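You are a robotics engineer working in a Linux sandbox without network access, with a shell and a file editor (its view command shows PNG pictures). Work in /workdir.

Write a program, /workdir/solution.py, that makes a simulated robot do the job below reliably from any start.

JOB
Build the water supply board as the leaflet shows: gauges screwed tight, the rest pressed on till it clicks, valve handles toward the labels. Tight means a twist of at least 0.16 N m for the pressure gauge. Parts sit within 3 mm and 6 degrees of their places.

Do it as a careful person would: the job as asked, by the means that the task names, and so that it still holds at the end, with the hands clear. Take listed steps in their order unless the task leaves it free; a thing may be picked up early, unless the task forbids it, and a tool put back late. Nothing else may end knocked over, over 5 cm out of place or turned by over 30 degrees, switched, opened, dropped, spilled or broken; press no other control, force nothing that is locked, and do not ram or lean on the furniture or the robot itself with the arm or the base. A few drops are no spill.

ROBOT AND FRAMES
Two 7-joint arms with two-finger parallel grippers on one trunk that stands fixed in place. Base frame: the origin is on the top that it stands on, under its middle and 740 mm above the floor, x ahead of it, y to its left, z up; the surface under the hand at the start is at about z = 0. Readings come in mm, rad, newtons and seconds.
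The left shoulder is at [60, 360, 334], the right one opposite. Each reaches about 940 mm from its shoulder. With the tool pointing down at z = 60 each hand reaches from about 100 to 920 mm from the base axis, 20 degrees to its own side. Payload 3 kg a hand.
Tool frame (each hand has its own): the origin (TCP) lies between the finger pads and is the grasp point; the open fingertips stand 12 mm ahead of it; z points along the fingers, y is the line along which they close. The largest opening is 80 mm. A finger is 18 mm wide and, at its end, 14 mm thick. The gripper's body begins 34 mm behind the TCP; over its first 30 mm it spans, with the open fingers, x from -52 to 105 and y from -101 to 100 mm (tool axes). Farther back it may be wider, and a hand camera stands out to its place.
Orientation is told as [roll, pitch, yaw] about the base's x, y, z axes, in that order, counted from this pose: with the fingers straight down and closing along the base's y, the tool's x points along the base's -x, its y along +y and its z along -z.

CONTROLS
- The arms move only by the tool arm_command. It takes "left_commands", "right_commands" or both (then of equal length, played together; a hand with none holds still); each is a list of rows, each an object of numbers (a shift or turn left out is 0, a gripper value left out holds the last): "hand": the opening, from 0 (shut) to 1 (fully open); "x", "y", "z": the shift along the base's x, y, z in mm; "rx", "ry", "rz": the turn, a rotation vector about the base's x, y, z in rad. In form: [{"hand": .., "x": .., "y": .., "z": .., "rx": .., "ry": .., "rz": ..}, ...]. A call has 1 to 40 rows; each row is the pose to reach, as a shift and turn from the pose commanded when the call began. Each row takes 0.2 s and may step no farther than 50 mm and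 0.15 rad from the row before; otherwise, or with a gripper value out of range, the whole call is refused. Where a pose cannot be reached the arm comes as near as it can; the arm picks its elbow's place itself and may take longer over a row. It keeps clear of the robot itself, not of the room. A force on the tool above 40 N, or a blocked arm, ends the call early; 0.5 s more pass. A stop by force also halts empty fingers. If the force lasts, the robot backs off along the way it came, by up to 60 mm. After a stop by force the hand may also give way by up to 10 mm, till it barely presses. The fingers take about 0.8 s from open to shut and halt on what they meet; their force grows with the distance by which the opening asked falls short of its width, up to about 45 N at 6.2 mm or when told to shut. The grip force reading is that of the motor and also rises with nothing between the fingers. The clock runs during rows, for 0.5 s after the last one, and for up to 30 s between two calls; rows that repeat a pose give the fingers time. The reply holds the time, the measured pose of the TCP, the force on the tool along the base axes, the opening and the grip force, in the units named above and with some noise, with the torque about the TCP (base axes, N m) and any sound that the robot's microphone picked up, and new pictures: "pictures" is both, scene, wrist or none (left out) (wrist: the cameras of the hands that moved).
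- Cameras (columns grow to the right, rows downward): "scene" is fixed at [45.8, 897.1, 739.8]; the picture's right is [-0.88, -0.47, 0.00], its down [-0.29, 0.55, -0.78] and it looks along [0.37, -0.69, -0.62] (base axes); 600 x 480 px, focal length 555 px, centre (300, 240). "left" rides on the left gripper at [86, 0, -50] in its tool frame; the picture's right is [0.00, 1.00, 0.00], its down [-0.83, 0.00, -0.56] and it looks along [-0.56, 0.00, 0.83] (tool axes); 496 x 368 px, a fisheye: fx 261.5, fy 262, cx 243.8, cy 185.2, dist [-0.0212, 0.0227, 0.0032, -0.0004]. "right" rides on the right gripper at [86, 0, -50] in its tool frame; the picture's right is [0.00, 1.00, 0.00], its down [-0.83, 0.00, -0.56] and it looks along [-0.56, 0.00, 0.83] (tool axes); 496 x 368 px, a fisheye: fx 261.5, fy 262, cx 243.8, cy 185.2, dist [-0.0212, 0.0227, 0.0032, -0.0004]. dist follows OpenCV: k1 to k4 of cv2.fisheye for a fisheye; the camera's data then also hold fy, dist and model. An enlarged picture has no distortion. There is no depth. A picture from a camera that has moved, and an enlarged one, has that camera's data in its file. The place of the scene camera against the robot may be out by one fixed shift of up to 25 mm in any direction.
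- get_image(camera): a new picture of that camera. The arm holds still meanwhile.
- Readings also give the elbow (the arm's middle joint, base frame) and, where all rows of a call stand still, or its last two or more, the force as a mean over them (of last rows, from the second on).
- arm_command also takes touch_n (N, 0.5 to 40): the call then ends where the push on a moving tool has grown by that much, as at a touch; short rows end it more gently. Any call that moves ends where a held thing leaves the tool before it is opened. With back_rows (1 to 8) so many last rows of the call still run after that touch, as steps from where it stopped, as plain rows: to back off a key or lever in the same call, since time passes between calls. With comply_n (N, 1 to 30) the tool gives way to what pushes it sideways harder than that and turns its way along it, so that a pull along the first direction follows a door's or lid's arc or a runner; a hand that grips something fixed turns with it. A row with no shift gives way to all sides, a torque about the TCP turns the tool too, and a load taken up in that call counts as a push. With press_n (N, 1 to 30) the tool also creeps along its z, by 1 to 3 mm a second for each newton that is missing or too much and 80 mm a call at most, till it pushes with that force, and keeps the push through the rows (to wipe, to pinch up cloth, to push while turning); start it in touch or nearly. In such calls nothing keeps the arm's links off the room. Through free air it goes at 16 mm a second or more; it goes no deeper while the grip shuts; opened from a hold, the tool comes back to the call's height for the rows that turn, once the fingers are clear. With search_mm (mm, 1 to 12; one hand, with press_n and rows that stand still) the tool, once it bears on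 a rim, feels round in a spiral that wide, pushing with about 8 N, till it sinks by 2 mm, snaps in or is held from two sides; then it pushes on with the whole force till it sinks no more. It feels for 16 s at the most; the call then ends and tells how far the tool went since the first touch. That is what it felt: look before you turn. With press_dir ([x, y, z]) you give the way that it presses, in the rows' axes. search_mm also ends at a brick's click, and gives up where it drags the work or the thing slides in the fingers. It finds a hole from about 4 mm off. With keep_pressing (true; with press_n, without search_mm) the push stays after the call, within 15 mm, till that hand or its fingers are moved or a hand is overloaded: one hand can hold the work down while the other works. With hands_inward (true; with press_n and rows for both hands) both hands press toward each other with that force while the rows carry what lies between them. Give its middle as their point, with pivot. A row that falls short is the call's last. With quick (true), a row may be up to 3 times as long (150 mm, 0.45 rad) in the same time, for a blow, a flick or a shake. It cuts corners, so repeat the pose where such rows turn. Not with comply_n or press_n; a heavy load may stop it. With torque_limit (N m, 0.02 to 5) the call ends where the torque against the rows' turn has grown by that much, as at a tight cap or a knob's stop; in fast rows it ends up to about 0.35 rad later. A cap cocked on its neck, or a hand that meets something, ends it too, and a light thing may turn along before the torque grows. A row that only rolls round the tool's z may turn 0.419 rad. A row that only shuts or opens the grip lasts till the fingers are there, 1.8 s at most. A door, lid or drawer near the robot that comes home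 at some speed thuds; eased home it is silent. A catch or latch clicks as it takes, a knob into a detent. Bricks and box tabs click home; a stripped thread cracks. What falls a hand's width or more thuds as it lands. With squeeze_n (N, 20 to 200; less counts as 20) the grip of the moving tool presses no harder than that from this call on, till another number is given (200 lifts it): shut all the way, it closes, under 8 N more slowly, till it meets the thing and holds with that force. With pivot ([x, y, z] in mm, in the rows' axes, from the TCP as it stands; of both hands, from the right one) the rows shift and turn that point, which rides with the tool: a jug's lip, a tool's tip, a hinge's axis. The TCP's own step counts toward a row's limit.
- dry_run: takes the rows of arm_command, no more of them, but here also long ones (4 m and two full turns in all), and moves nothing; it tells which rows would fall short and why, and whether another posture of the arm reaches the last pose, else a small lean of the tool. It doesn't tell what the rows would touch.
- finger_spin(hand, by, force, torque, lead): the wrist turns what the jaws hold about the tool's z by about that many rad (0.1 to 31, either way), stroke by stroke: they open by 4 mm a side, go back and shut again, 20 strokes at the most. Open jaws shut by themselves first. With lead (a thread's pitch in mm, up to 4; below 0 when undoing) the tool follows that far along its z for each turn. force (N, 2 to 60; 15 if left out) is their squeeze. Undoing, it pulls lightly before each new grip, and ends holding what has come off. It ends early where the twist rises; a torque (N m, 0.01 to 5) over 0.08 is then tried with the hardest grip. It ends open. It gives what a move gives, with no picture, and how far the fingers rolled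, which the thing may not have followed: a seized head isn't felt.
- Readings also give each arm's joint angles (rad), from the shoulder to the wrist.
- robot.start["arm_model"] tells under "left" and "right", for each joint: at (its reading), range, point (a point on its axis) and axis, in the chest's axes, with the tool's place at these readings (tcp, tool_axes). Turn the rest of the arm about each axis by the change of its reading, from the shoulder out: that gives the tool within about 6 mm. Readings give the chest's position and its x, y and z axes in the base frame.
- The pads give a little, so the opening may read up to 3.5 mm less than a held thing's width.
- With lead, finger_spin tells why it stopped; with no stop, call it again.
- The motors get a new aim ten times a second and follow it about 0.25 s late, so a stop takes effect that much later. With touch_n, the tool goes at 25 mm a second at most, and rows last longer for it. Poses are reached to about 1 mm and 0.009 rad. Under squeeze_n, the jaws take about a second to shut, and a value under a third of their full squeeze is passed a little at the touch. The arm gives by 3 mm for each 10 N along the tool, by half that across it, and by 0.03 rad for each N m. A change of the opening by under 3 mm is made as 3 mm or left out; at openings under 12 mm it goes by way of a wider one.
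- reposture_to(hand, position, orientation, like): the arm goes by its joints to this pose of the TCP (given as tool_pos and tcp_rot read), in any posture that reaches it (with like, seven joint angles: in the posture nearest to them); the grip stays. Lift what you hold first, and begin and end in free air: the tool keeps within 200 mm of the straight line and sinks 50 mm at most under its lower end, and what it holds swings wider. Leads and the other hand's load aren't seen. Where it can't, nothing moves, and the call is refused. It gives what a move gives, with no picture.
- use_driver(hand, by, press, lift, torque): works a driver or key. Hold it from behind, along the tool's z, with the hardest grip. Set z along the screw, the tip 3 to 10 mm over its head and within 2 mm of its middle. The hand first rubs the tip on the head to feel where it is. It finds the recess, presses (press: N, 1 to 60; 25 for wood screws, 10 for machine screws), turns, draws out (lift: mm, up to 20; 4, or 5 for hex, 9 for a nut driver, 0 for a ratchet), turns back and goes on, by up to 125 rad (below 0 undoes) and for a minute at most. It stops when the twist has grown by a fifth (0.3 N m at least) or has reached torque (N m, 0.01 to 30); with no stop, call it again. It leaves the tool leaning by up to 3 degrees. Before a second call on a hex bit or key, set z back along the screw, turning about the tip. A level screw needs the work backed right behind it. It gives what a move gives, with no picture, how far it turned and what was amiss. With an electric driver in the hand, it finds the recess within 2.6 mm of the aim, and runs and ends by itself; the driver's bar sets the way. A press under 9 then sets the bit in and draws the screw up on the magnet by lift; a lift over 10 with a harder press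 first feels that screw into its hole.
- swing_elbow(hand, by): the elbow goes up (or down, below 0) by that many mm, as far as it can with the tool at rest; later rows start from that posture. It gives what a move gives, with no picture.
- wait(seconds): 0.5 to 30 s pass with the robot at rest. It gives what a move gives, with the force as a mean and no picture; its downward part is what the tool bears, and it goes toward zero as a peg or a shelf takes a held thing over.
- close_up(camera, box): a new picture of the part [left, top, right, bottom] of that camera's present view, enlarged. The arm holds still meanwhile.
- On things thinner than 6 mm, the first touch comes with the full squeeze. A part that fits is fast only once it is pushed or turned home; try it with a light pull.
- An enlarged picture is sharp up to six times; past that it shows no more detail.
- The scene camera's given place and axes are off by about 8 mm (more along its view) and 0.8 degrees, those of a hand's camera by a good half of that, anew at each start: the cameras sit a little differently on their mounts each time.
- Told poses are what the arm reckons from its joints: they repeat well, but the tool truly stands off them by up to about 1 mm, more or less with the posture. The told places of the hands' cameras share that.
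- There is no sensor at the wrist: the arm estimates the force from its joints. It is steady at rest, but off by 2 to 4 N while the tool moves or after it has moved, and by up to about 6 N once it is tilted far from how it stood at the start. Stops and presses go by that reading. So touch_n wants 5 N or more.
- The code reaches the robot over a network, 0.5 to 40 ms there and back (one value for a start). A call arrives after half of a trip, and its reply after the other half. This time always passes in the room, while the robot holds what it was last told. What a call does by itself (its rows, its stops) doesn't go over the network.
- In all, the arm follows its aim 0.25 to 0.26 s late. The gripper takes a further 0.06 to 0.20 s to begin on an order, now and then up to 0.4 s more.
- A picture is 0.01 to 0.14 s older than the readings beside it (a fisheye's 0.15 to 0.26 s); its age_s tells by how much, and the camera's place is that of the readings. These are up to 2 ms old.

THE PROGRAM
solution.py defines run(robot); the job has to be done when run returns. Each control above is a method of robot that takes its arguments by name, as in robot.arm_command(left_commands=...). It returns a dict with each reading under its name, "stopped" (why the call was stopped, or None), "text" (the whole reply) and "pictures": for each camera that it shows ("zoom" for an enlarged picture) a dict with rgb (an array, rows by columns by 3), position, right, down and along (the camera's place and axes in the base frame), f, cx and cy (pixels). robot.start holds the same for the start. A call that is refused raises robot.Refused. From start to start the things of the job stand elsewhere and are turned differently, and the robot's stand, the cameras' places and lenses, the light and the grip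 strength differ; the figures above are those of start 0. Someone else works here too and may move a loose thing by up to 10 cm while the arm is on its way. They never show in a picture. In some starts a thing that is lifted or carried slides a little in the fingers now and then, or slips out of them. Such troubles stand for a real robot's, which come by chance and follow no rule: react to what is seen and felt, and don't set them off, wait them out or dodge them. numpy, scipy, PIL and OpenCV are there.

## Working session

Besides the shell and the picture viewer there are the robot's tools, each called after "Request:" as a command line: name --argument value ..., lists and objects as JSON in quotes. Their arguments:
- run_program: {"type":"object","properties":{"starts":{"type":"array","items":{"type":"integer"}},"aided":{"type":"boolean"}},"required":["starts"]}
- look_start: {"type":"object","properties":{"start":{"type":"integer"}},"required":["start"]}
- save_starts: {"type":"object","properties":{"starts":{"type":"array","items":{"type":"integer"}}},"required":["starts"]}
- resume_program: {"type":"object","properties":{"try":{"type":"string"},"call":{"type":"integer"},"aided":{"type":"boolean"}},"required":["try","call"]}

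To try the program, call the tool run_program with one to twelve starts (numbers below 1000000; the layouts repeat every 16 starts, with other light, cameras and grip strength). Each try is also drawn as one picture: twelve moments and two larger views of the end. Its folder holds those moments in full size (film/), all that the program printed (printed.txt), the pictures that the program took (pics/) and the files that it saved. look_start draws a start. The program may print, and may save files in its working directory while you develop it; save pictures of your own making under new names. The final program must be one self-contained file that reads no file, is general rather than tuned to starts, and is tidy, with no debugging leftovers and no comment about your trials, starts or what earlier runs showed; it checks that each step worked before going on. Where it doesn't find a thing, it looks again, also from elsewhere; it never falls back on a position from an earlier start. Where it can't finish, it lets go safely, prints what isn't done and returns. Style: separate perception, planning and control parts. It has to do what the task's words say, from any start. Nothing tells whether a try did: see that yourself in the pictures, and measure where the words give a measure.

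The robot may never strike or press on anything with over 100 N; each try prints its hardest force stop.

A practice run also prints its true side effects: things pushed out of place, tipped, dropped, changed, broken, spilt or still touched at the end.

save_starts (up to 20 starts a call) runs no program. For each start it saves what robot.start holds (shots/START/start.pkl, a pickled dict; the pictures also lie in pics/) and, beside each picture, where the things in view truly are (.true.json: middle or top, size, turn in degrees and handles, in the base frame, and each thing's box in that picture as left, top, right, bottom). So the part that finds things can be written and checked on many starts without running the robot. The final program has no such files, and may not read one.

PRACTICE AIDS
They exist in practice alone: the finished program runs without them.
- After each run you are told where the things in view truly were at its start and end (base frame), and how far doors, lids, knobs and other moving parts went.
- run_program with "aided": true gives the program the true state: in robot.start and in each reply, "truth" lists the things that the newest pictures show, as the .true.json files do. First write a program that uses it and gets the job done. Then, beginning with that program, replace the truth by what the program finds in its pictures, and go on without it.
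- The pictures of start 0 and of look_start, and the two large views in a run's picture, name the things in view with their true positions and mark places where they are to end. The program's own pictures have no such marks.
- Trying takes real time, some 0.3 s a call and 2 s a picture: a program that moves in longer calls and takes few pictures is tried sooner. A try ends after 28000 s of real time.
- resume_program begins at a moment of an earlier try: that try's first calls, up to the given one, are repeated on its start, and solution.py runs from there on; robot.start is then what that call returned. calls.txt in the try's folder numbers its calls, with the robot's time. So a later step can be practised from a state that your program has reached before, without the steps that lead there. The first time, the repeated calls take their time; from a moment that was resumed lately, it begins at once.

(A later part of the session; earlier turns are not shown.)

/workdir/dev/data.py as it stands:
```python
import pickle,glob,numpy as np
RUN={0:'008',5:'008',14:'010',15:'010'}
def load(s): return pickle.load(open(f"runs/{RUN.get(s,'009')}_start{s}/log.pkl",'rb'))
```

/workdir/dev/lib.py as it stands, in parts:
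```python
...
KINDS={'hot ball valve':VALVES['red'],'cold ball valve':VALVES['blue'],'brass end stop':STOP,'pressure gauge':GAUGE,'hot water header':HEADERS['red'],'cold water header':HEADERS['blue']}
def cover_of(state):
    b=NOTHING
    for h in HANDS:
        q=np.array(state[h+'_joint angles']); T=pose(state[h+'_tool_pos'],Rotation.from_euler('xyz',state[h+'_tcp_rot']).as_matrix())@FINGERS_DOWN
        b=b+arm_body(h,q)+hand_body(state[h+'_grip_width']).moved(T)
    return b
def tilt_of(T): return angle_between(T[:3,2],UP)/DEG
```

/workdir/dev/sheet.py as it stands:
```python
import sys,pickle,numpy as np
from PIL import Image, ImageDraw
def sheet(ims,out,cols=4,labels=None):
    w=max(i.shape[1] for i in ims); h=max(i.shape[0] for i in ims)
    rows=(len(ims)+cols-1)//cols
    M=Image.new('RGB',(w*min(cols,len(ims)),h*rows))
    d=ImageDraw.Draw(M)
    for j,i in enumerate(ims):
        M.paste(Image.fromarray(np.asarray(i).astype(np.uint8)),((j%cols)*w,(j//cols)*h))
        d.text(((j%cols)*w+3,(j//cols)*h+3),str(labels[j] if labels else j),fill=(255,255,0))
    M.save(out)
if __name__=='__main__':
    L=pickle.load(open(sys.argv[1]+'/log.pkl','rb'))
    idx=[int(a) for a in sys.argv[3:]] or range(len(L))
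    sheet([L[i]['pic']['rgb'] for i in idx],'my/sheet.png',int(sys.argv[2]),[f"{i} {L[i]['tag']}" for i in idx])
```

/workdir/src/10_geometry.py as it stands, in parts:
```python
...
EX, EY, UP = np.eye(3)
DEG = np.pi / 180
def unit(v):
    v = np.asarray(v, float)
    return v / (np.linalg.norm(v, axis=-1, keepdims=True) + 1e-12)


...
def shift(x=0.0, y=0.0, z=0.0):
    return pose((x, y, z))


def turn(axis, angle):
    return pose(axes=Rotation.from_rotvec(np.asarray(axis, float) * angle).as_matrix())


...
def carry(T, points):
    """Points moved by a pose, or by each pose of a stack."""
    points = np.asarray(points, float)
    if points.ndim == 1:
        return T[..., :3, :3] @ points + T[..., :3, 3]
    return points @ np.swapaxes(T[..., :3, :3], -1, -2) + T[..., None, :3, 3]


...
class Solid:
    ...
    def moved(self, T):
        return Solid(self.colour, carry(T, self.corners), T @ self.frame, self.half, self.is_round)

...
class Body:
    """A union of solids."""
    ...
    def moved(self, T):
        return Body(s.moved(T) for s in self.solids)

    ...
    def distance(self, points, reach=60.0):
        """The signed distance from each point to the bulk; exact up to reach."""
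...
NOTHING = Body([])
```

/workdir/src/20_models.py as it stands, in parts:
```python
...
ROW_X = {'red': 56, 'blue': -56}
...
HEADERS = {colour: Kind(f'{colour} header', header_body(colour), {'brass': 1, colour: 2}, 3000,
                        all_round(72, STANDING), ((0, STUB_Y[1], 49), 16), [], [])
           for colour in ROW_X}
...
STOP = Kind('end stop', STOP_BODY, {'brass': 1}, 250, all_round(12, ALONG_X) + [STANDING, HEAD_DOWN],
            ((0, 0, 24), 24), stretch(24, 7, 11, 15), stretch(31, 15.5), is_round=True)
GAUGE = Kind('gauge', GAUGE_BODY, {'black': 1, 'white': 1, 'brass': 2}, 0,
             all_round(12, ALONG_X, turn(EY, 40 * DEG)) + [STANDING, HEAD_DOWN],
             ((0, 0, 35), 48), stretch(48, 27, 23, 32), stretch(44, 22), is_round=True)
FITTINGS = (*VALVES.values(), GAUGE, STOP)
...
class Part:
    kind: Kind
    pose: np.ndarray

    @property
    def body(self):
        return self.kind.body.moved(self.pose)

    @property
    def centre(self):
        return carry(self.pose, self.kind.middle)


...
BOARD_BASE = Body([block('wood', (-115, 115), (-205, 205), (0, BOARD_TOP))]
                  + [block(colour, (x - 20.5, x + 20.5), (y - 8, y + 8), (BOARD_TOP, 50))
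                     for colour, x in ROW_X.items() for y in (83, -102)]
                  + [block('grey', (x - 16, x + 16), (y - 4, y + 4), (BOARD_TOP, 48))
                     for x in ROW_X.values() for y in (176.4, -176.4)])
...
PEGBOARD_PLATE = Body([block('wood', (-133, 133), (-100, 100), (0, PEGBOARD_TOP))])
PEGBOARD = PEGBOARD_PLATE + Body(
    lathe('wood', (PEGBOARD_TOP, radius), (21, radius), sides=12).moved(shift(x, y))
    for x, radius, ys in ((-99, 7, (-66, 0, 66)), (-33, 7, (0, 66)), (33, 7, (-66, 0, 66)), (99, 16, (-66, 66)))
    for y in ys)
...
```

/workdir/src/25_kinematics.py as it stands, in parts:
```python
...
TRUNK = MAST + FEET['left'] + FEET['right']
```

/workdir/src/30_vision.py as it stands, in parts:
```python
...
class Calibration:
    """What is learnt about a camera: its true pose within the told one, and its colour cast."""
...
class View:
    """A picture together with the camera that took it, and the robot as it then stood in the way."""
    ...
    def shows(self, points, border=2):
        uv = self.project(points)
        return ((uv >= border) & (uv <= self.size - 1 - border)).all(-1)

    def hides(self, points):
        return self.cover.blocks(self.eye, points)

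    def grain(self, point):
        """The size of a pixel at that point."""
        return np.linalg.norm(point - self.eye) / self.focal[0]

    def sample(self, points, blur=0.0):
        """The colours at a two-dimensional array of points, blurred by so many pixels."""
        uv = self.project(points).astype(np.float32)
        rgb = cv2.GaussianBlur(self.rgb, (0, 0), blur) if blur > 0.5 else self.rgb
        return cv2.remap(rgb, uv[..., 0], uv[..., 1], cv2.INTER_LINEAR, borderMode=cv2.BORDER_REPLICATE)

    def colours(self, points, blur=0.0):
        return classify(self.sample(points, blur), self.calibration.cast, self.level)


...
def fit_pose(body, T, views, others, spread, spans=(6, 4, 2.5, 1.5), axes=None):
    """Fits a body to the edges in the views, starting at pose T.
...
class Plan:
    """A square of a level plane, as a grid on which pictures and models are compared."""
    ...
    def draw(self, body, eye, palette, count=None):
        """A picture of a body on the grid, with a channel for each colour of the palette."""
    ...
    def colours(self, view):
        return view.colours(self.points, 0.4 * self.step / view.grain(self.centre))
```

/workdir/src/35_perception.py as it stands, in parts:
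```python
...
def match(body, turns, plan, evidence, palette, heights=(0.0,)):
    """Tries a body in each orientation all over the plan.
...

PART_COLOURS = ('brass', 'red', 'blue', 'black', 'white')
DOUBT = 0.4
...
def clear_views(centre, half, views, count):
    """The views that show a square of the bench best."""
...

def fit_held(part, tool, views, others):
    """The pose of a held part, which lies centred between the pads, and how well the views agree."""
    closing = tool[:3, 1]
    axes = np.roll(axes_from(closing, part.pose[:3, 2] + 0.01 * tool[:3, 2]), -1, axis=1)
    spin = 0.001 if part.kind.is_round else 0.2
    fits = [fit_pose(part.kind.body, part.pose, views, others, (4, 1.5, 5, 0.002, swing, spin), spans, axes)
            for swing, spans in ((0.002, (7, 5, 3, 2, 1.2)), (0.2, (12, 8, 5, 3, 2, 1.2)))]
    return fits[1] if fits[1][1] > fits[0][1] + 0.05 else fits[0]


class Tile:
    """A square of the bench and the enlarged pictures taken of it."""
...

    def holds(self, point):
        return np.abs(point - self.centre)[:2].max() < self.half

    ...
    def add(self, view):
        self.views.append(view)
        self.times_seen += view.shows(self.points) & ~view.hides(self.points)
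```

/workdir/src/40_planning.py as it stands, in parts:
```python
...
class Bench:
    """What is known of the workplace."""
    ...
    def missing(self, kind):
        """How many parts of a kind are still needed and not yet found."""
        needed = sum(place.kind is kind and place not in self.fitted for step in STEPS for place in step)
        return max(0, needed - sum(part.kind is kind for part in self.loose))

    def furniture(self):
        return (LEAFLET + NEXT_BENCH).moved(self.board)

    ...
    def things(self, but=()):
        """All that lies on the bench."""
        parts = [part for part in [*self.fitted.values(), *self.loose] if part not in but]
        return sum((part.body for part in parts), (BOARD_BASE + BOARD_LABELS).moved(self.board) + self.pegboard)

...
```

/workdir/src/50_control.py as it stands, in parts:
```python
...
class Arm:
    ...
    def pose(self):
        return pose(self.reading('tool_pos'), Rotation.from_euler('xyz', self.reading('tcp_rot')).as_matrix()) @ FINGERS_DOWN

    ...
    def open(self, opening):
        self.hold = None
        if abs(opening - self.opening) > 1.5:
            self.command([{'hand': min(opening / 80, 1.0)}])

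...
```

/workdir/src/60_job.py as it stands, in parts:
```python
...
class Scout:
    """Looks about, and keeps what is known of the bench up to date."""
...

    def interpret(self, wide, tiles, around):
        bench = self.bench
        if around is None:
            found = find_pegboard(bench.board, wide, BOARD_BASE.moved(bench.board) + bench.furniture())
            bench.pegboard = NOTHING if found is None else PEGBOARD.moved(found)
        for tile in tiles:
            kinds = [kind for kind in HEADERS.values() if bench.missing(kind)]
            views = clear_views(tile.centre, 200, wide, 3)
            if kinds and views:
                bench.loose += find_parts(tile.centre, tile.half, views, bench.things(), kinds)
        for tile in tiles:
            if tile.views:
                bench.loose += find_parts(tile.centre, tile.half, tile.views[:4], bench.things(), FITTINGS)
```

View /workdir/runs/024_start6/film.png

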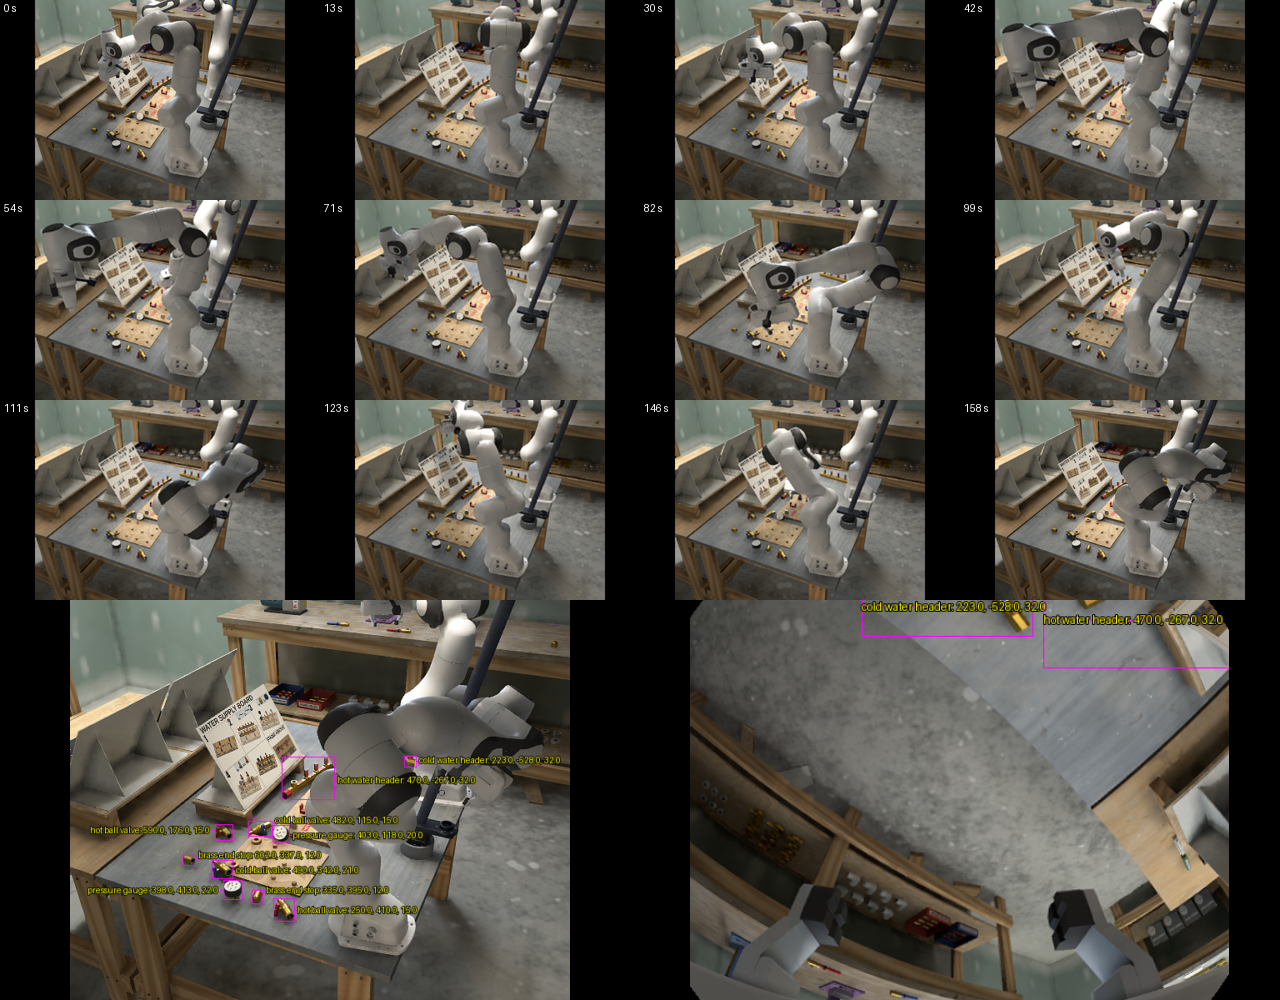

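```bash
cd /workdir; cat > dev/sv.py <<'E'
def load_survey(s):
    f=sorted(glob.glob(f'/workdir/runs/0*_start{s}/log.pkl'))
    for g in f[::-1]:
        D=pickle.load(open(g,'rb'))
        if isinstance(D,dict) and 'tiles' in D: break
    else: return None
    B=D['board']; cal={h:Calibration(*D['cal'][h]) for h in D['cal']}
    bench=Bench(B); L=D['log']
    def V(i):
        v=View(L[i]['pic'],cal[L[i]['cam']],cover_of(L[i]['state'])+TRUNK+bench.furniture()); v.index=i; return v
    wide=[V(i) for i in D['wide']]; tiles=[]
    for c,idx in D['tiles']:
        t=Tile(c,105,bench.furniture()+TRUNK)
        for i in idx: t.add(V(i))
        tiles.append(t)
    return bench,wide,tiles,L
def truth_of(L):
    seen={}
    for e in L:
        for t in e['truth'] or []:
            if t['name'] in KINDS and not any(n==t['name'] and np.linalg.norm(np.array(c)-t['centre'])<6 for n,c in seen): seen[(t['name'],tuple(t['centre']))]=t
    return list(seen.values())
def compare(found,L):
    T=truth_of(L); errs=[]
    for p in found:
        d=[np.linalg.norm(p.centre-t['centre']) if KINDS[t['name']] is p.kind else 1e3 for t in T]
        if T and min(d)<15: t=T.pop(int(np.argmin(d))); errs.append(f"{p.kind.name[0]}{p.kind.name.split()[-1][0]}{min(d):.0f}/{abs(tilt_of(p.pose)-t['tilt']):.0f}")
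        else: print('   extra',p.kind.name,p.centre.round(),round(tilt_of(p.pose)),getattr(p,'dbg',''))
    for t in T: print('   missed',t['name'],t['centre'],t['tilt'])
    print('  ',' '.join(errs))
E
cat > dev/t_p4.py <<'E'
exec(open('/workdir/dev/lib.py').read()); exec(open('/workdir/dev/sv.py').read())
class C: pass
for s in map(int,sys.argv[1:]):
    r=load_survey(s)
    if not r: continue
    bench,wide,tiles,L=r; c=C(); c.bench=bench; t0=time.process_time()
    Scout(c).interpret(wide,tiles,None)
    print(s,round(time.process_time()-t0,1),'s',len(bench.loose),'peg',bench.pegboard.centres[0].round() if bench.pegboard.solids else None)
    compare(bench.loose,L); sys.stdout.flush()
    pickle.dump([(p.kind.name,p.pose) for p in bench.loose]+[('peg',bench.pegboard.solids[0].frame@shift(z=-4.5))],open(f'my/inv{s}.pkl','wb'))
E
export OMP_NUM_THREADS=1 OPENBLAS_NUM_THREADS=1; (python dev/t_p4.py 0 1 2 3 > my/a.txt 2>&1 &  python dev/t_p4.py 4 5 7 8 > my/b.txt 2>&1; wait); cat my/a.txt my/b.txt
```

```text
0 75.2 s 18 peg [367. 342.   5.]
   extra end stop [ 581. -437.   17.] 90 (np.float64(0.35736836614890266), (array([863.28]), array([0.95])))
   extra end stop [ 494. -415.   16.] 90 (np.float64(0.3077717712380377), (array([793.44]), array([0.77])))
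   extra end stop [ 557. -432.   16.] 90 (np.float64(0.37028935947636954), (array([484.56]), array([0.96])))
   extra end stop [ 332. -367.   13.] 90 (np.float64(0.3409496583574104), (array([852.48]), array([0.75])))
   extra end stop [ 298. -360.   17.] 119 (np.float64(0.45852730230375366), (array([653.04]), array([0.73])))
   extra end stop [ 434. -397.   15.] 90 (np.float64(0.31800919927884336), (array([838.08]), array([0.71])))
   extra end stop [ 388. -383.   19.] 90 (np.float64(0.326766133424046), (array([740.88]), array([0.7])))
   missed cold water header [452.0, -402.0, 32.0] 0
   rh3/0 gg2/0 bv3/0 es4/0 rv8/9 bv1/3 es2/0 rv2/0 gg4/0 es4/0 bv1/0
1 76.4 s 17 peg [363. 239.   5.]
   extra end stop [ 171. -451.   12.] 90 (np.float64(0.5005467114148449), (array([915.12]), array([0.95])))
   extra end stop [ 315. -446.    9.] 90 (np.float64(0.37687268347711844), (array([810.72]), array([0.84])))
   extra end stop [ 247. -448.   11.] 90 (np.float64(0.3692402022108059), (array([861.12]), array([0.83])))
   extra end stop [ 199. -450.   11.] 90 (np.float64(0.38291757219933575), (array([570.96]), array([0.92])))
   extra end stop [ 469. -435.   10.] 94 (np.float64(0.5361211514756237), (array([730.08]), array([0.89])))
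   extra end stop [ 384. -440.    9.] 90 (np.float64(0.3867869194477502), (array([691.2]), array([0.71])))
   extra end stop [ 434. -438.    9.] 90 (np.float64(0.4280792163903161), (array([792.]), array([0.69])))
   missed cold water header [306.0, -447.0, 32.0] 0
   missed pressure gauge [179.0, 29.0, 24.0] 91
   rh1/0 bv10/17 gg1/0 bv3/0 rv2/0 bv1/0 es1/0 rv2/0 es3/0 es1/5
2 122.9 s 24 peg [312. 193.   5.]
   extra end stop [ 304. -609.   14.] 90 (np.float64(0.3019690598702152), (array([786.96]), array([0.73])))
   extra end stop [ 248. -592.   16.] 90 (np.float64(0.3130524455349407), (array([817.2]), array([0.69])))
   extra end stop [ 198. -576.   16.] 90 (np.float64(0.3159438770404128), (array([812.16]), array([0.67])))
   extra end stop [ 389. -634.   17.] 90 (np.float64(0.39197847571473443), (array([782.64]), array([0.94])))
   extra end stop [ 366. -628.   17.] 0 (np.float64(0.43134066618574457), (array([573.84]), array([0.92])))
   extra end stop [ 335. -616.   14.] 90 (np.float64(0.31911038784416346), (array([750.24]), array([0.62])))
   extra end stop [  96. -494.   15.] 90 (np.float64(0.4168566945291338), (array([481.68]), array([0.73])))
   extra end stop [ 112. -548.   15.] 90 (np.float64(0.559650570256445), (array([824.4]), array([0.95])))
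   extra end stop [ 121. -492.   12.] 90 (np.float64(0.37789084424227815), (array([640.08]), array([0.84])))
   extra end stop [ 154. -562.   15.] 0 (np.float64(0.3571093216694412), (array([699.12]), array([0.69])))
   extra end stop [ 165. -481.   13.] 90 (np.float64(0.34412928344111265), (array([767.52]), array([0.63])))
   extra end stop [ 386. -452.   16.] 90 (np.float64(0.41688091103873076), (array([812.88]), array([0.93])))
   extra end stop [314.  59.  28.] 90 (np.float64(0.4266781343554705), (array([828.]), array([0.88])))
   extra end stop [315.  88.  19.] 90 (np.float64(0.7772691281517059), (array([591.84]), array([0.87])))
   missed cold water header [264.0, -597.0, 32.0] 0
   missed hot water header [229.0, -475.0, 32.0] 0
   es2/90 rv1/1 bv2/0 bv6/13 rv2/0 gg1/0 gg1/0 es1/0 bv2/1 es1/4
3 73.6 s 20 peg [421. 218.   5.]
   extra end stop [ 174. -519.   22.] 88 (np.float64(0.3907257101986628), (array([879.12]), array([0.89])))
   extra end stop [ 246. -527.   12.] 90 (np.float64(0.3262805237770788), (array([851.76]), array([0.81])))
   extra end stop [ 200. -522.   12.] 90 (np.float64(0.4062488569650677), (array([813.6]), array([0.92])))
   extra end stop [ 372. -538.   10.] 90 (np.float64(0.3866927656632565), (array([785.52]), array([0.86])))
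   extra end stop [ 312. -533.   12.] 90 (np.float64(0.30551811401710993), (array([794.88]), array([0.85])))
   extra end stop [ 465. -547.   12.] 90 (np.float64(0.46669268494682487), (array([846.]), array([0.94])))
   extra end stop [ 434. -544.   12.] 90 (np.float64(0.35804182427702086), (array([778.32]), array([0.72])))
   extra end stop [ 399. -541.   12.] 111 (np.float64(0.3427784131157255), (array([352.08]), array([0.76])))
   extra end stop [ 277. -527.    9.] 90 (np.float64(0.35389128038852324), (array([774.72]), array([0.8])))
   missed cold water header [308.0, -532.0, 32.0] 0
   rh4/0 rv3/0 gg1/0 bv3/0 es2/6 es2/8 bv1/0 gg3/0 es3/0 rv3/2 bv3/0
4 84.6 s 17 peg [352. 234.   5.]
   extra end stop [ 154. -594.   24.] 90 (np.float64(0.38879277323900585), (array([910.8]), array([0.95])))
   extra end stop [ 138. -601.   13.] 90 (np.float64(0.5191681780664718), (array([624.24]), array([0.88])))
   extra end stop [ 339. -536.   11.] 90 (np.float64(0.31165055901043304), (array([871.92]), array([0.74])))
   extra end stop [ 265. -559.   11.] 90 (np.float64(0.34864604858723647), (array([826.56]), array([0.67])))
   extra end stop [ 206. -580.   11.] 90 (np.float64(0.316564669947503), (array([857.52]), array([0.66])))
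   extra end stop [ 408. -511.   18.] 90 (np.float64(0.42041531248744407), (array([872.64]), array([0.96])))
   extra end stop [ 378. -519.   11.] 90 (np.float64(0.45231935783185173), (array([771.12]), array([0.8])))
   missed cold water header [259.0, -560.0, 32.0] 0
   missed pressure gauge [516.0, 312.0, 24.0] 91
   rh5/0 gg2/0 es2/4 bv5/1 es5/7 rv8/0 bv1/0 es2/11 rv3/1 bv4/0
5 66.9 s 18 peg [335. 413.   5.]
   extra end stop [ 261. -320.   17.] 90 (np.float64(0.3546485215886523), (array([874.8]), array([0.95])))
   extra end stop [ 335. -342.   11.] 90 (np.float64(0.3481663014177148), (array([862.56]), array([0.84])))
   extra end stop [ 536. -405.   20.] 90 (np.float64(0.5375291733002513), (array([773.28]), array([0.88])))
   extra end stop [ 458. -379.   16.] 90 (np.float64(0.37509199652582154), (array([809.28]), array([0.71])))
   extra end stop [ 396. -359.   18.] 81 (np.float64(0.36576931141314845), (array([912.96]), array([0.7])))
   extra end stop [ 509. -397.   18.] 90 (np.float64(0.4153388732272241), (array([648.72]), array([0.73])))
   extra end stop [ 290. -329.   17.] 90 (np.float64(0.4149943779406546), (array([803.52]), array([0.74])))
   missed cold water header [388.0, -358.0, 32.0] 0
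   rh7/0 rv2/3 bv3/0 rv2/3 es1/0 es3/4 gg3/6 bv2/0 bv2/0 gg1/1 es2/0
7 152.8 s 21 peg [366. 341.   5.]
   extra end stop [ 204. -433.   36.] 8 (np.float64(0.3856604128149356), (array([892.08]), array([0.95])))
   extra end stop [ 259. -419.   10.] 90 (np.float64(0.34451870066472956), (array([788.4]), array([0.85])))
   extra end stop [ 313. -414.   19.] 90 (np.float64(0.3208996291298294), (array([905.76]), array([0.67])))
   extra end stop [ 192. -436.   22.] 94 (np.float64(0.5941229345101682), (array([367.92]), array([0.93])))
   extra end stop [ 298. -267.   19.] 90 (np.float64(0.46586080621747983), (array([824.4]), array([0.87])))
   extra end stop [ 346. -403.   13.] 90 (np.float64(0.4001154251949849), (array([833.04]), array([0.8])))
   extra end stop [ 222. -425.   14.] 90 (np.float64(0.39521387995781354), (array([786.24]), array([0.75])))
   extra end stop [ 474. -381.   17.] 90 (np.float64(0.45485498620674636), (array([856.32]), array([0.91])))
   extra end stop [ 515. -281.   13.] 90 (np.float64(0.3313594907730438), (array([871.2]), array([0.83])))
   extra end stop [ 377. -271.   17.] 90 (np.float64(0.3654738271459824), (array([864.72]), array([0.67])))
   extra end stop [ 580. -282.   24.] 90 (np.float64(0.4210541850712387), (array([877.68]), array([0.93])))
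   missed cold water header [318.0, -410.0, 32.0] 0
   missed hot water header [454.0, -276.0, 32.0] 0
   es3/0 bv8/16 es3/0 rv1/0 rv2/0 bv2/1 bv4/0 gg1/0 es0/5 gg2/0
8 73.0 s 19 peg [369. 379.   5.]
   extra end stop [ 573. -369.   13.] 90 (np.float64(0.30742051366243284), (array([817.92]), array([0.82])))
   extra end stop [ 650. -397.   10.] 90 (np.float64(0.3719542631627929), (array([856.08]), array([0.97])))
   extra end stop [ 622. -386.    9.] 90 (np.float64(0.33167814742267965), (array([756.]), array([0.8])))
   extra end stop [ 641. -392.   29.] 90 (np.float64(0.6083051722596496), (array([329.04]), array([0.85])))
   extra end stop [ 385. -292.   15.] 87 (np.float64(0.4588956942027355), (array([858.96]), array([0.81])))
   extra end stop [ 522. -348.   13.] 90 (np.float64(0.31401052033984966), (array([839.52]), array([0.62])))
   extra end stop [ 463. -325.   14.] 90 (np.float64(0.3193713877303577), (array([838.08]), array([0.61])))
   extra end stop [ 415. -304.   13.] 90 (np.float64(0.3640175029934555), (array([639.36]), array([0.68])))
   missed cold water header [533.0, -352.0, 32.0] 0
   rh2/0 gg2/0 es6/0 bv4/0 rv2/1 es3/0 bv3/0 bv3/1 es2/0 gg2/0 rv2/0
```

```bash
cd /workdir; cat > dev/t_p5.py <<'E'
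exec(open('/workdir/dev/lib.py').read()); exec(open('/workdir/dev/sv.py').read())
ims=[]
def cls(v,c,half,size=320):
    p=Plan(c,half,2*half/size); s=p.colours(v); 
    im=np.stack([np.maximum.reduce([s['brass'],s['red'],s['white']*.6]),np.maximum.reduce([s['brass'],s['white']*.6,s['black']*.5]),np.maximum(s['blue'],s['white']*.6)],-1)*255
    return [v.sample(p.points)[:size,:size],im[:size,:size]]
for s,c,half in ((0,(452,-402,28),190),(7,(400,-340,28),200),(1,(179,29,24),60),(4,(516,312,24),60)):
    bench,wide,tiles,L=load_survey(s); c=np.array(c,float)
    vs=clear_views(c,half*.6,[v for t in tiles for v in t.views],2)
    for v in vs: ims+=cls(v,c,half)
sheet(ims,'my/sheet.png',4)
E
python dev/t_p5.py
```

```text
(no output)
```

View /workdir/my/sheet.png

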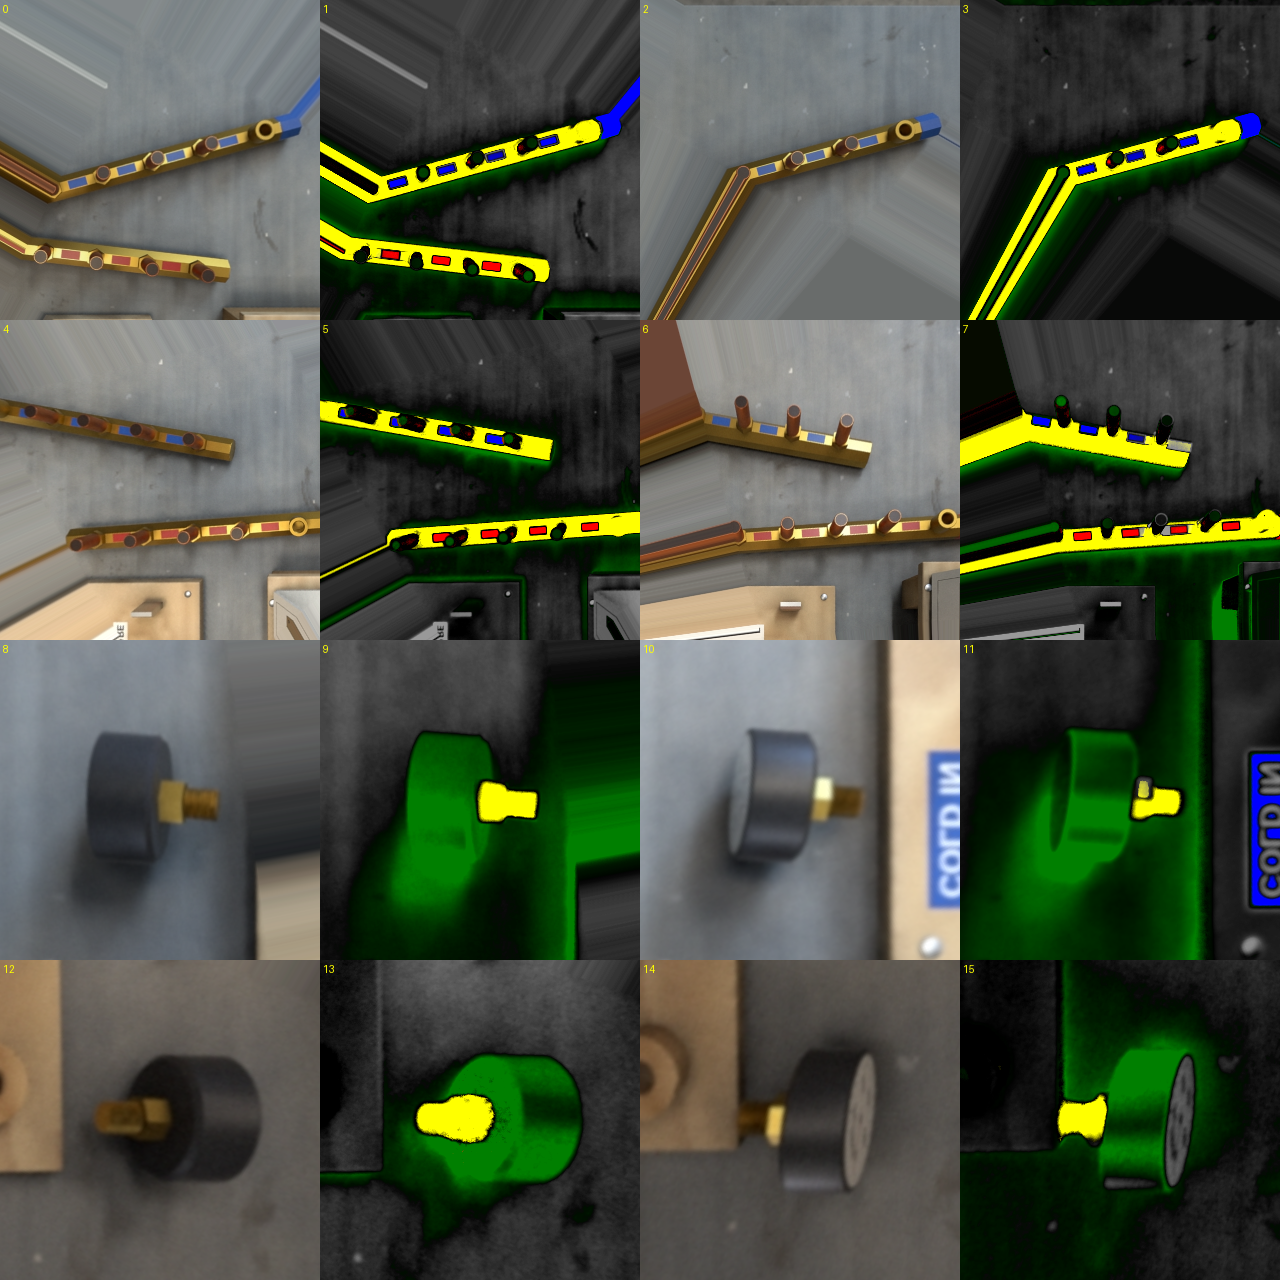

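```bash
cd /workdir; python - <<'E'
s=open('src/35_perception.py').read()
a=s.index("PART_COLOURS ="); b=s.index("def fit_held")
new='''PART_COLOURS = ('brass', 'red', 'blue', 'black', 'white', 'wood')
DOUBT = 0.4


class Patch:
    """What some views show of a square of the bench, less what the known things account for."""

    def __init__(self, centre, half, step, views, known):
        self.plan, self.eyes = Plan(centre, half, step), [view.eye for view in views]
        self.evidence = []
        for view in views:
            open_to_view = view.shows(self.plan.points)
            if open_to_view.any():
                open_to_view[open_to_view] = ~view.hides(self.plan.points[open_to_view])
            self.evidence.append({colour: (likeness - np.float32(DOUBT)) * open_to_view
                                  for colour, likeness in self.plan.colours(view).items() if colour in PART_COLOURS})
        self.discount(known)

    def merge(self):
        """Lays the views together, as if all were seen from straight above."""
        stacks = {colour: np.array([evidence[colour] for evidence in self.evidence]) for colour in PART_COLOURS}
        self.evidence = [{colour: (stack.sum(0) / (stack != 0).sum(0).clip(1, None)).astype(np.float32)
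                          for colour, stack in stacks.items()}]
        self.eyes = [self.plan.centre + 1e5 * UP]
        return self

    def masks(self, body):
        for eye, evidence in zip(self.eyes, self.evidence):
            yield cv2.dilate(self.plan.draw(body, eye, ('any',)), np.ones((3, 3), np.uint8)) > 0, evidence

    def discount(self, body):
        near = body.near(self.plan.centre, 1.5 * self.plan.count * self.plan.step + 40)
        for mask, evidence in self.masks(Body(s for s in near.solids if s.colour != 'wood')):
            for picture in evidence.values():
                picture[mask] = 0

    def forget(self, body, colours):
        for mask, evidence in self.masks(body):
            for colour in colours:
                evidence[colour][mask] = -DOUBT

    def amount(self, colour):
        """The largest area of a colour that any view shows."""
        return max((evidence[colour] > 0).sum() for evidence in self.evidence) * self.plan.step ** 2

    def search(self, kind, turns):
        """The best score and pose for a kind of part in each of these orientations, best first."""
        pictures = [(eye, np.stack([evidence[c] * weight for c, weight in kind.colours.items()], -1))
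                    for eye, evidence in zip(self.eyes, self.evidence)]
        return match(kind.body, turns, self.plan, pictures, tuple(kind.colours), (0, 5, 10, 16))

    def confirms(self, part):
        """Whether the part's colours show where they should. Black shines and white lies in shade, so they may less."""
        palette = tuple(part.kind.colours)
        areas, sums = np.full(len(palette), 1e-3), np.zeros(len(palette))
        for eye, evidence in zip(self.eyes, self.evidence):
            pictures = np.stack([evidence[colour] for colour in palette], -1)
            masks = self.plan.draw(part.body, eye, palette) * (pictures != 0)
            areas += masks.sum((0, 1))
            sums += (masks * (pictures + DOUBT)).sum((0, 1))
        least = [{'brass': 0.55, 'black': 0.3, 'white': 0.2}.get(colour, 0.4) for colour in palette]
        shown = areas * self.plan.step ** 2 / len(self.eyes) > 80
        part.dbg = areas * self.plan.step ** 2 / len(self.eyes), sums / areas
        return bool(shown.any() and (sums / areas > least)[shown].all())


def refine(part, views, known):
    """Finds how a part rests near where it is thought to be. Returns None if the views don't bear it out."""
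    kind = part.kind
    patch = Patch(part.centre, 1.2 * kind.radius + 10, max(1.2, kind.radius / 60), views, known)
    near = known.near(part.centre, kind.radius + 30)
    ranked = patch.search(kind, kind.rests if kind.is_round else [pose(axes=part.pose[:3, :3])])
    if ranked[0][0] <= 0:
        return None
    fits = [fit_pose(kind.body, T, views, near, (6, 6, 3, 0.001, 0.001, 0.3))
            for score, T in ranked[:5] if score > 0.6 * ranked[0][0]]
    score, T = ranked[0]
    for _ in range(6):
        better = patch.search(kind, [pose(axes=T[:3, :3]) @ turn(axis, side * 6 / kind.radius)
                                     for axis in np.eye(3)[:2 if kind.is_round else 3] for side in (1, -1)])[0]
        if better[0] < 1.01 * score:
            break
        score, T = better
    starts = [T, max(fits, key=lambda fit: fit[1])[0]]
    leaning = [fit_pose(kind.body, start, views, near, (6, 6, 4, 0.2, 0.2, 0.2)) for start in starts]
    part = Part(kind, *max(fits + [(T, agreed - 0.06) for T, agreed in leaning], key=lambda fit: fit[1]))
    ok = patch.confirms(part)
    if DEBUG: print('     refine', kind.name, part.centre.round(), round(tilt_of(part.pose)), round(part.certainty, 2), part.dbg, ok)
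    return part if part.certainty > 0.25 and ok else None


DEBUG = False


def clear_views(body, views, count=3):
    """The few views that together show a body best."""
    points = body.centres
    merits = np.array([(view.shows(points) & ~view.hides(points)) * unit(view.eye - points)[:, 2] ** 3
                       / view.grain(points.mean(0)) for view in views])
    need, chosen = np.ones(len(points)), []
    while len(chosen) < count and (merits @ need).max() > 0:
        best = np.argmax(merits @ need)
        need[merits[best] > 0] /= 3
        merits[best] = 0
        chosen.append(views[best])
    return chosen


def find_parts(patch, views, known, kinds):
    """The parts of these kinds that a patch shows."""
    found = []
    for kind in kinds:
        for _ in range(5):
            if patch.amount('brass') < kind.area or any(patch.amount(c) < 60 for c in kind.colours if c in ROW_X):
                break
            score, T = patch.search(kind, kind.rests)[0]
            if DEBUG: print('   rough', kind.name, round(score), carry(T, kind.middle).round(), round(tilt_of(T)))
            if score < 0.35 * max(kind.area, 700):
                break
            rough = Part(kind, T)
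            best = clear_views(rough.body, views, 5 if kind in HEADERS.values() else 3)
            part = refine(rough, best, known) if best else None
            if part:
                known += part.body
                found.append(part)
            elif kind is not STOP:
                patch.forget(rough.body, set(kind.colours) - {'brass'})
                continue
            patch.discount((part or rough).body)
    return found


def find_pegboard(patch, views, known):
    """The pose of the pegboard, from its wood, or None."""
    seen = patch.evidence[0]
    evidence = (np.maximum(seen['wood'], seen['brass'] / 2) * (known.distance(patch.plan.points) > 3))[..., None]
    turns = [turn(UP, yaw) for yaw in np.arange(-90, 90, 4) * DEG]
    score, T = match(PEGBOARD_PLATE, turns, patch.plan, [(patch.eyes[0], evidence)], ('wood',))[0]
    if score < 8000:
        return None
    return fit_pose(PEGBOARD_PLATE, shift(z=-T[2, 3]) @ T, clear_views(PEGBOARD.moved(T), views, 5), known,
                    (10, 10, 0.01, 1e-4, 1e-4, 0.1), (10, 6, 4, 3))[0]


'''
s=s[:a]+new+s[b:]
open('src/35_perception.py','w').write(s)
s=open('src/20_models.py').read()
s=s.replace("""    kind: Kind
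    pose: np.ndarray

    @property
    def body""","""    kind: Kind
    pose: np.ndarray
    certainty: float = 1.0

    @property
    def body""")
open('src/20_models.py','w').write(s)
s=open('src/60_job.py').read()
a=s.index("    def interpret")
s=s[:a]+'''    def interpret(self, wide, tiles, around):
        bench = self.bench
        views = [view for tile in tiles for view in tile.views]
        centres = np.array([tile.centre for tile in tiles])
        middle = (centres.min(0) + centres.max(0)) / 2
        overview = Patch(middle, np.abs(centres - middle).max() + 200, 5, views, bench.things()).merge()
        if around is None:
            found = find_pegboard(overview, views, BOARD_BASE.moved(bench.board) + bench.furniture())
            bench.pegboard = NOTHING if found is None else PEGBOARD.moved(found)
        bench.loose += find_parts(overview, views, bench.things(), [k for k in HEADERS.values() if bench.missing(k)])
        for tile in tiles:
            if tile.views:
                patch = Patch(tile.centre, tile.half + 45, 2.5, tile.views[:4], bench.things())
                found = find_parts(patch, views, bench.things(), FITTINGS)
                bench.loose += [part for part in found if tile.holds(part.centre, 10)]
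'''
open('src/60_job.py','w').write(s)
s=open('src/35_perception.py').read()
s=s.replace("""    def holds(self, point):
        return np.abs(point - self.centre)[:2].max() < self.half""","""    def holds(self, point, border=0):
        return np.abs(point - self.centre)[:2].max() < self.half + border""")
open('src/35_perception.py','w').write(s)
E
sed -i 's/{min(d):.0f}\/{abs(tilt_of(p.pose)-t\[.tilt.\]):.0f}"/{min(d):.0f}\/{abs(tilt_of(p.pose)-t["tilt"]):.0f}({p.certainty*100:.0f})"/; s/round(tilt_of(p.pose)),getattr/round(tilt_of(p.pose)),round(p.certainty,2),getattr/' dev/sv.py
export OMP_NUM_THREADS=1 OPENBLAS_NUM_THREADS=1; (python dev/t_p4.py 0 1 2 3 > my/a.txt 2>&1 &  python dev/t_p4.py 4 5 7 8 > my/b.txt 2>&1; wait); cat my/a.txt my/b.txt
```

```text
0 48.8 s 11 peg [365. 341.   5.]
   missed brass end stop [522.0, 182.0, 12.0] 90
   rh1/0(59) bh1/0(63) gg3/0(65) bv5/0(86) rv9/10(43) bv1/1(78) es2/6(80) rv3/0(73) gg4/0(63) es3/0(66) bv1/0(75)
1 49.7 s 14 peg [365. 240.   5.]
   extra end stop [ 171. -451.   11.] 86 0.44 (array([877.44]), array([0.95]))
   extra end stop [ 314. -446.    9.] 90 0.35 (array([770.4]), array([0.75]))
   extra end stop [ 271. -445.   12.] 90 0.32 (array([777.12]), array([0.74]))
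   extra end stop [ 247. -448.   11.] 90 0.5 (array([706.08]), array([0.67]))
   extra end stop [ 464. -439.   11.] 90 0.39 (array([723.84]), array([0.93]))
   missed cold water header [306.0, -447.0, 32.0] 0
   missed pressure gauge [179.0, 29.0, 24.0] 91
   missed brass end stop [442.0, 420.0, 12.0] 90
   rh2/0(57) bv9/16(48) gg2/0(44) bv2/0(59) rv0/2(64) bv1/0(69) es3/0(64) rv3/0(76) es3/0(84)
2 63.9 s 12 peg [315. 190.   5.]
   rh1/0(70) bh1/0(60) es1/7(60) rv2/0(68) bv2/0(63) rv3/2(75) bv6/13(43) gg1/0(45) gg1/0(48) es1/5(65) bv3/1(69) es0/5(62)
3 45.7 s 11 peg [420. 218.   5.]
   missed brass end stop [241.0, 331.0, 12.0] 90
   rh2/0(58) bh1/0(78) rv4/0(76) gg2/0(73) bv5/0(60) es4/9(63) es3/12(56) bv1/0(84) gg1/0(60) rv4/2(64) bv3/0(72)
4 50.5 s 10 peg [351. 233.   4.]
   missed brass end stop [89.0, 0.0, 12.0] 90
   missed brass end stop [159.0, 165.0, 12.0] 90
   rh2/0(51) bh1/0(62) gg2/0(61) bv5/1(61) rv8/0(80) bv8/0(81) gg1/1(60) es3/13(72) rv3/1(63) bv4/0(72)
5 47.5 s 17 peg [335. 411.   5.]
   extra end stop [ 262. -316.   19.] 90 0.52 (array([851.52]), array([0.94]))
   extra end stop [ 335. -338.   27.] 90 0.4 (array([762.24]), array([0.7]))
   extra end stop [ 289. -327.   13.] 90 0.3 (array([737.28]), array([0.76]))
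   extra end stop [ 536. -405.   18.] 90 0.56 (array([803.52]), array([0.9]))
   extra end stop [ 452. -377.   17.] 90 0.39 (array([879.36]), array([0.78]))
   extra end stop [ 399. -361.   12.] 90 0.36 (array([598.08]), array([0.73]))
   missed cold water header [388.0, -358.0, 32.0] 0
   rh3/0(57) rv3/0(67) bv3/0(75) rv2/1(75) es2/0(78) es4/0(84) gg4/0(46) bv2/0(67) bv2/0(66) gg3/1(51) es3/0(70)
7 84.1 s 11 peg [365. 341.   5.]
   extra end stop [409. 368.  31.] 90 0.34 (array([841.44]), array([0.92]))
   missed cold ball valve [402.0, 368.0, 25.0] 87
   missed brass end stop [289.0, 525.0, 12.0] 90
   rh1/0(63) bh1/0(65) bv8/14(48) es2/0(75) rv5/0(68) es4/13(63) rv2/0(64) bv3/0(69) gg1/0(62) gg1/0(73)
8 48.2 s 11 peg [367. 378.   5.]
   missed brass end stop [119.0, 171.0, 12.0] 90
   rh5/0(48) bh1/0(61) gg2/0(52) bv4/0(66) rv3/1(72) es2/5(71) bv3/0(80) bv3/1(75) es1/9(66) gg3/6(52) rv1/0(61)
```

```bash
cd /workdir; sed -i 's/score < 0.35 \* max(kind.area, 700)/score < 0.3 * kind.area/' src/35_perception.py; sed -i "s/GAUGE_BODY, {'black': 1, 'white': 1, 'brass': 2}, 0,/GAUGE_BODY, {'black': 1, 'white': 1, 'brass': 2}, 600,/" src/20_models.py
python - <<'E'
s=open('/workdir/src/35_perception.py').read()
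s=s.replace("""            if patch.amount('brass') < kind.area or any(patch.amount(c) < 60 for c in kind.colours if c in ROW_X):
                break
""","""            if any(patch.amount(colour) < least for colour, least in kind.signs.items()):
                break
""") if False else s
s=s.replace("if patch.amount('brass') < kind.area or any(","if kind is not GAUGE and patch.amount('brass') < kind.area or any(")
open('/workdir/src/35_perception.py','w').write(s)
E
cat > dev/t_p6.py <<'E'
exec(open('/workdir/dev/lib.py').read()); exec(open('/workdir/dev/sv.py').read())
DEBUG=True
def go(s,xy,kinds=FITTINGS):
    bench,wide,tiles,L=load_survey(s); views=[v for t in tiles for v in t.views]
    inv=pickle.load(open(f'my/inv{s}.pkl','rb')); bench.pegboard=PEGBOARD.moved(inv[-1][1])
    print('start',s,xy)
    if kinds is not FITTINGS:
        p=Patch(carry(bench.board,(35,0,18.)),720,5,views,bench.things()).merge()
    else:
        t=min(tiles,key=lambda t:np.abs(t.centre[:2]-xy).max()); p=Patch(t.centre,150,2.5,t.views[:4],bench.things()); print(len(t.views))
    return find_parts(p,views,bench.things(),kinds)
if __name__=='__main__':
    go(1,(306,-447),list(HEADERS.values())); go(5,(306,-447),list(HEADERS.values())); go(1,(179,29)); go(7,(402,368))
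E
python dev/t_p6.py
```

```text
start 1 (306, -447)
   rough red header 1925 [ 360. -379.   32.] 0
     refine red header [ 360. -377.   32.] 0 0.57 (array([5992.14, 1045.22]), array([0.7 , 0.68])) True
   rough red header 0 [1020. -614.   32.] 0
   rough blue header 961 [ 310. -444.   32.] 0
     refine blue header [ 306. -445.   32.] 0 0.62 (array([5590.4, 1028.2]), array([0.71, 0.52])) True
   rough blue header 0 [1085.  566.   32.] 0
start 5 (306, -447)
   rough red header 1804 [ 305. -200.   32.] 0
     refine red header [ 303. -200.   35.] 0 0.57 (array([5134.18, 1058.84]), array([0.7 , 0.69])) True
   rough red header 81 [675. 205.  32.] 0
   rough blue header 1041 [ 385. -360.   32.] 0
     refine blue header [ 388. -358.   36.] 4 0.47 (array([5791.27, 1023.09]), array([0.66, 0.59])) True
   rough blue header 81 [675. 205.  32.] 0
start 1 (179, 29)
3
   rough red valve 699 [174. 139.  16.] 94
     refine red valve [176. 133.  14.] 94 0.64 (array([1550.88,  259.2 ]), array([0.85, 0.83])) True
   rough gauge 783 [174.  29.  24.] 90
     refine gauge [178.  29.  23.] 90 0.39 (array([1372.8 ,  276.  ,  282.24]), array([0.67, 0.  , 0.65])) False
   rough gauge 104 [201. 127.  24.] 90
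   rough end stop 8 [191.  24.  32.] 180
start 7 (402, 368)
2
   rough red valve 877 [562. 249.  16.] 94
     refine red valve [560. 251.  17.] 94 0.64 (array([1979.52,  244.32]), array([0.84, 0.84])) True
   rough blue valve 739 [402. 366.  26.] 94
     refine blue valve [403. 369.  28.] 83 0.78 (array([1673.28,  340.8 ]), array([0.87, 0.38])) False
   rough blue valve 632 [390. 226.  32.] 94
     refine blue valve [388. 228.  25.] 101 0.69 (array([1855.68,  243.84]), array([0.86, 0.61])) True
   rough gauge 879 [370. 306.  32.] 0
     refine gauge [375. 306.  31.] 0 0.62 (array([ 814.56, 1681.44,    0.  ]), array([0.33, 0.94, 0.  ])) True
   rough gauge 235 [457. 184.  24.] 90
     refine gauge [456. 195.  27.] 90 0.18 (array([1645.92,    0.48,  394.08]), array([0.35, 0.  , 0.92])) True
   rough gauge 186 [592. 239.  30.] 40
     refine gauge [575. 218.  20.] 40 0.23 (array([574.08,   0.  ,  20.64]), array([0.62, 0.  , 0.  ])) True
   rough gauge 176 [402. 351.  24.] 90
   rough end stop 473 [410. 364.  26.] 0
     refine end stop [409. 368.  31.] 90 0.34 (array([841.44]), array([0.92])) True
   rough end stop 311 [467. 186.  12.] 90
     refine end stop [465. 187.  14.] 90 0.75 (array([767.52]), array([0.83])) True
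   rough end stop 108 [412. 351.  28.] 90
     refine end stop [415. 350.  26.] 90 0.7 (array([307.2]), array([0.83])) True
   rough end stop 58 [407. 384.  28.] 90
```

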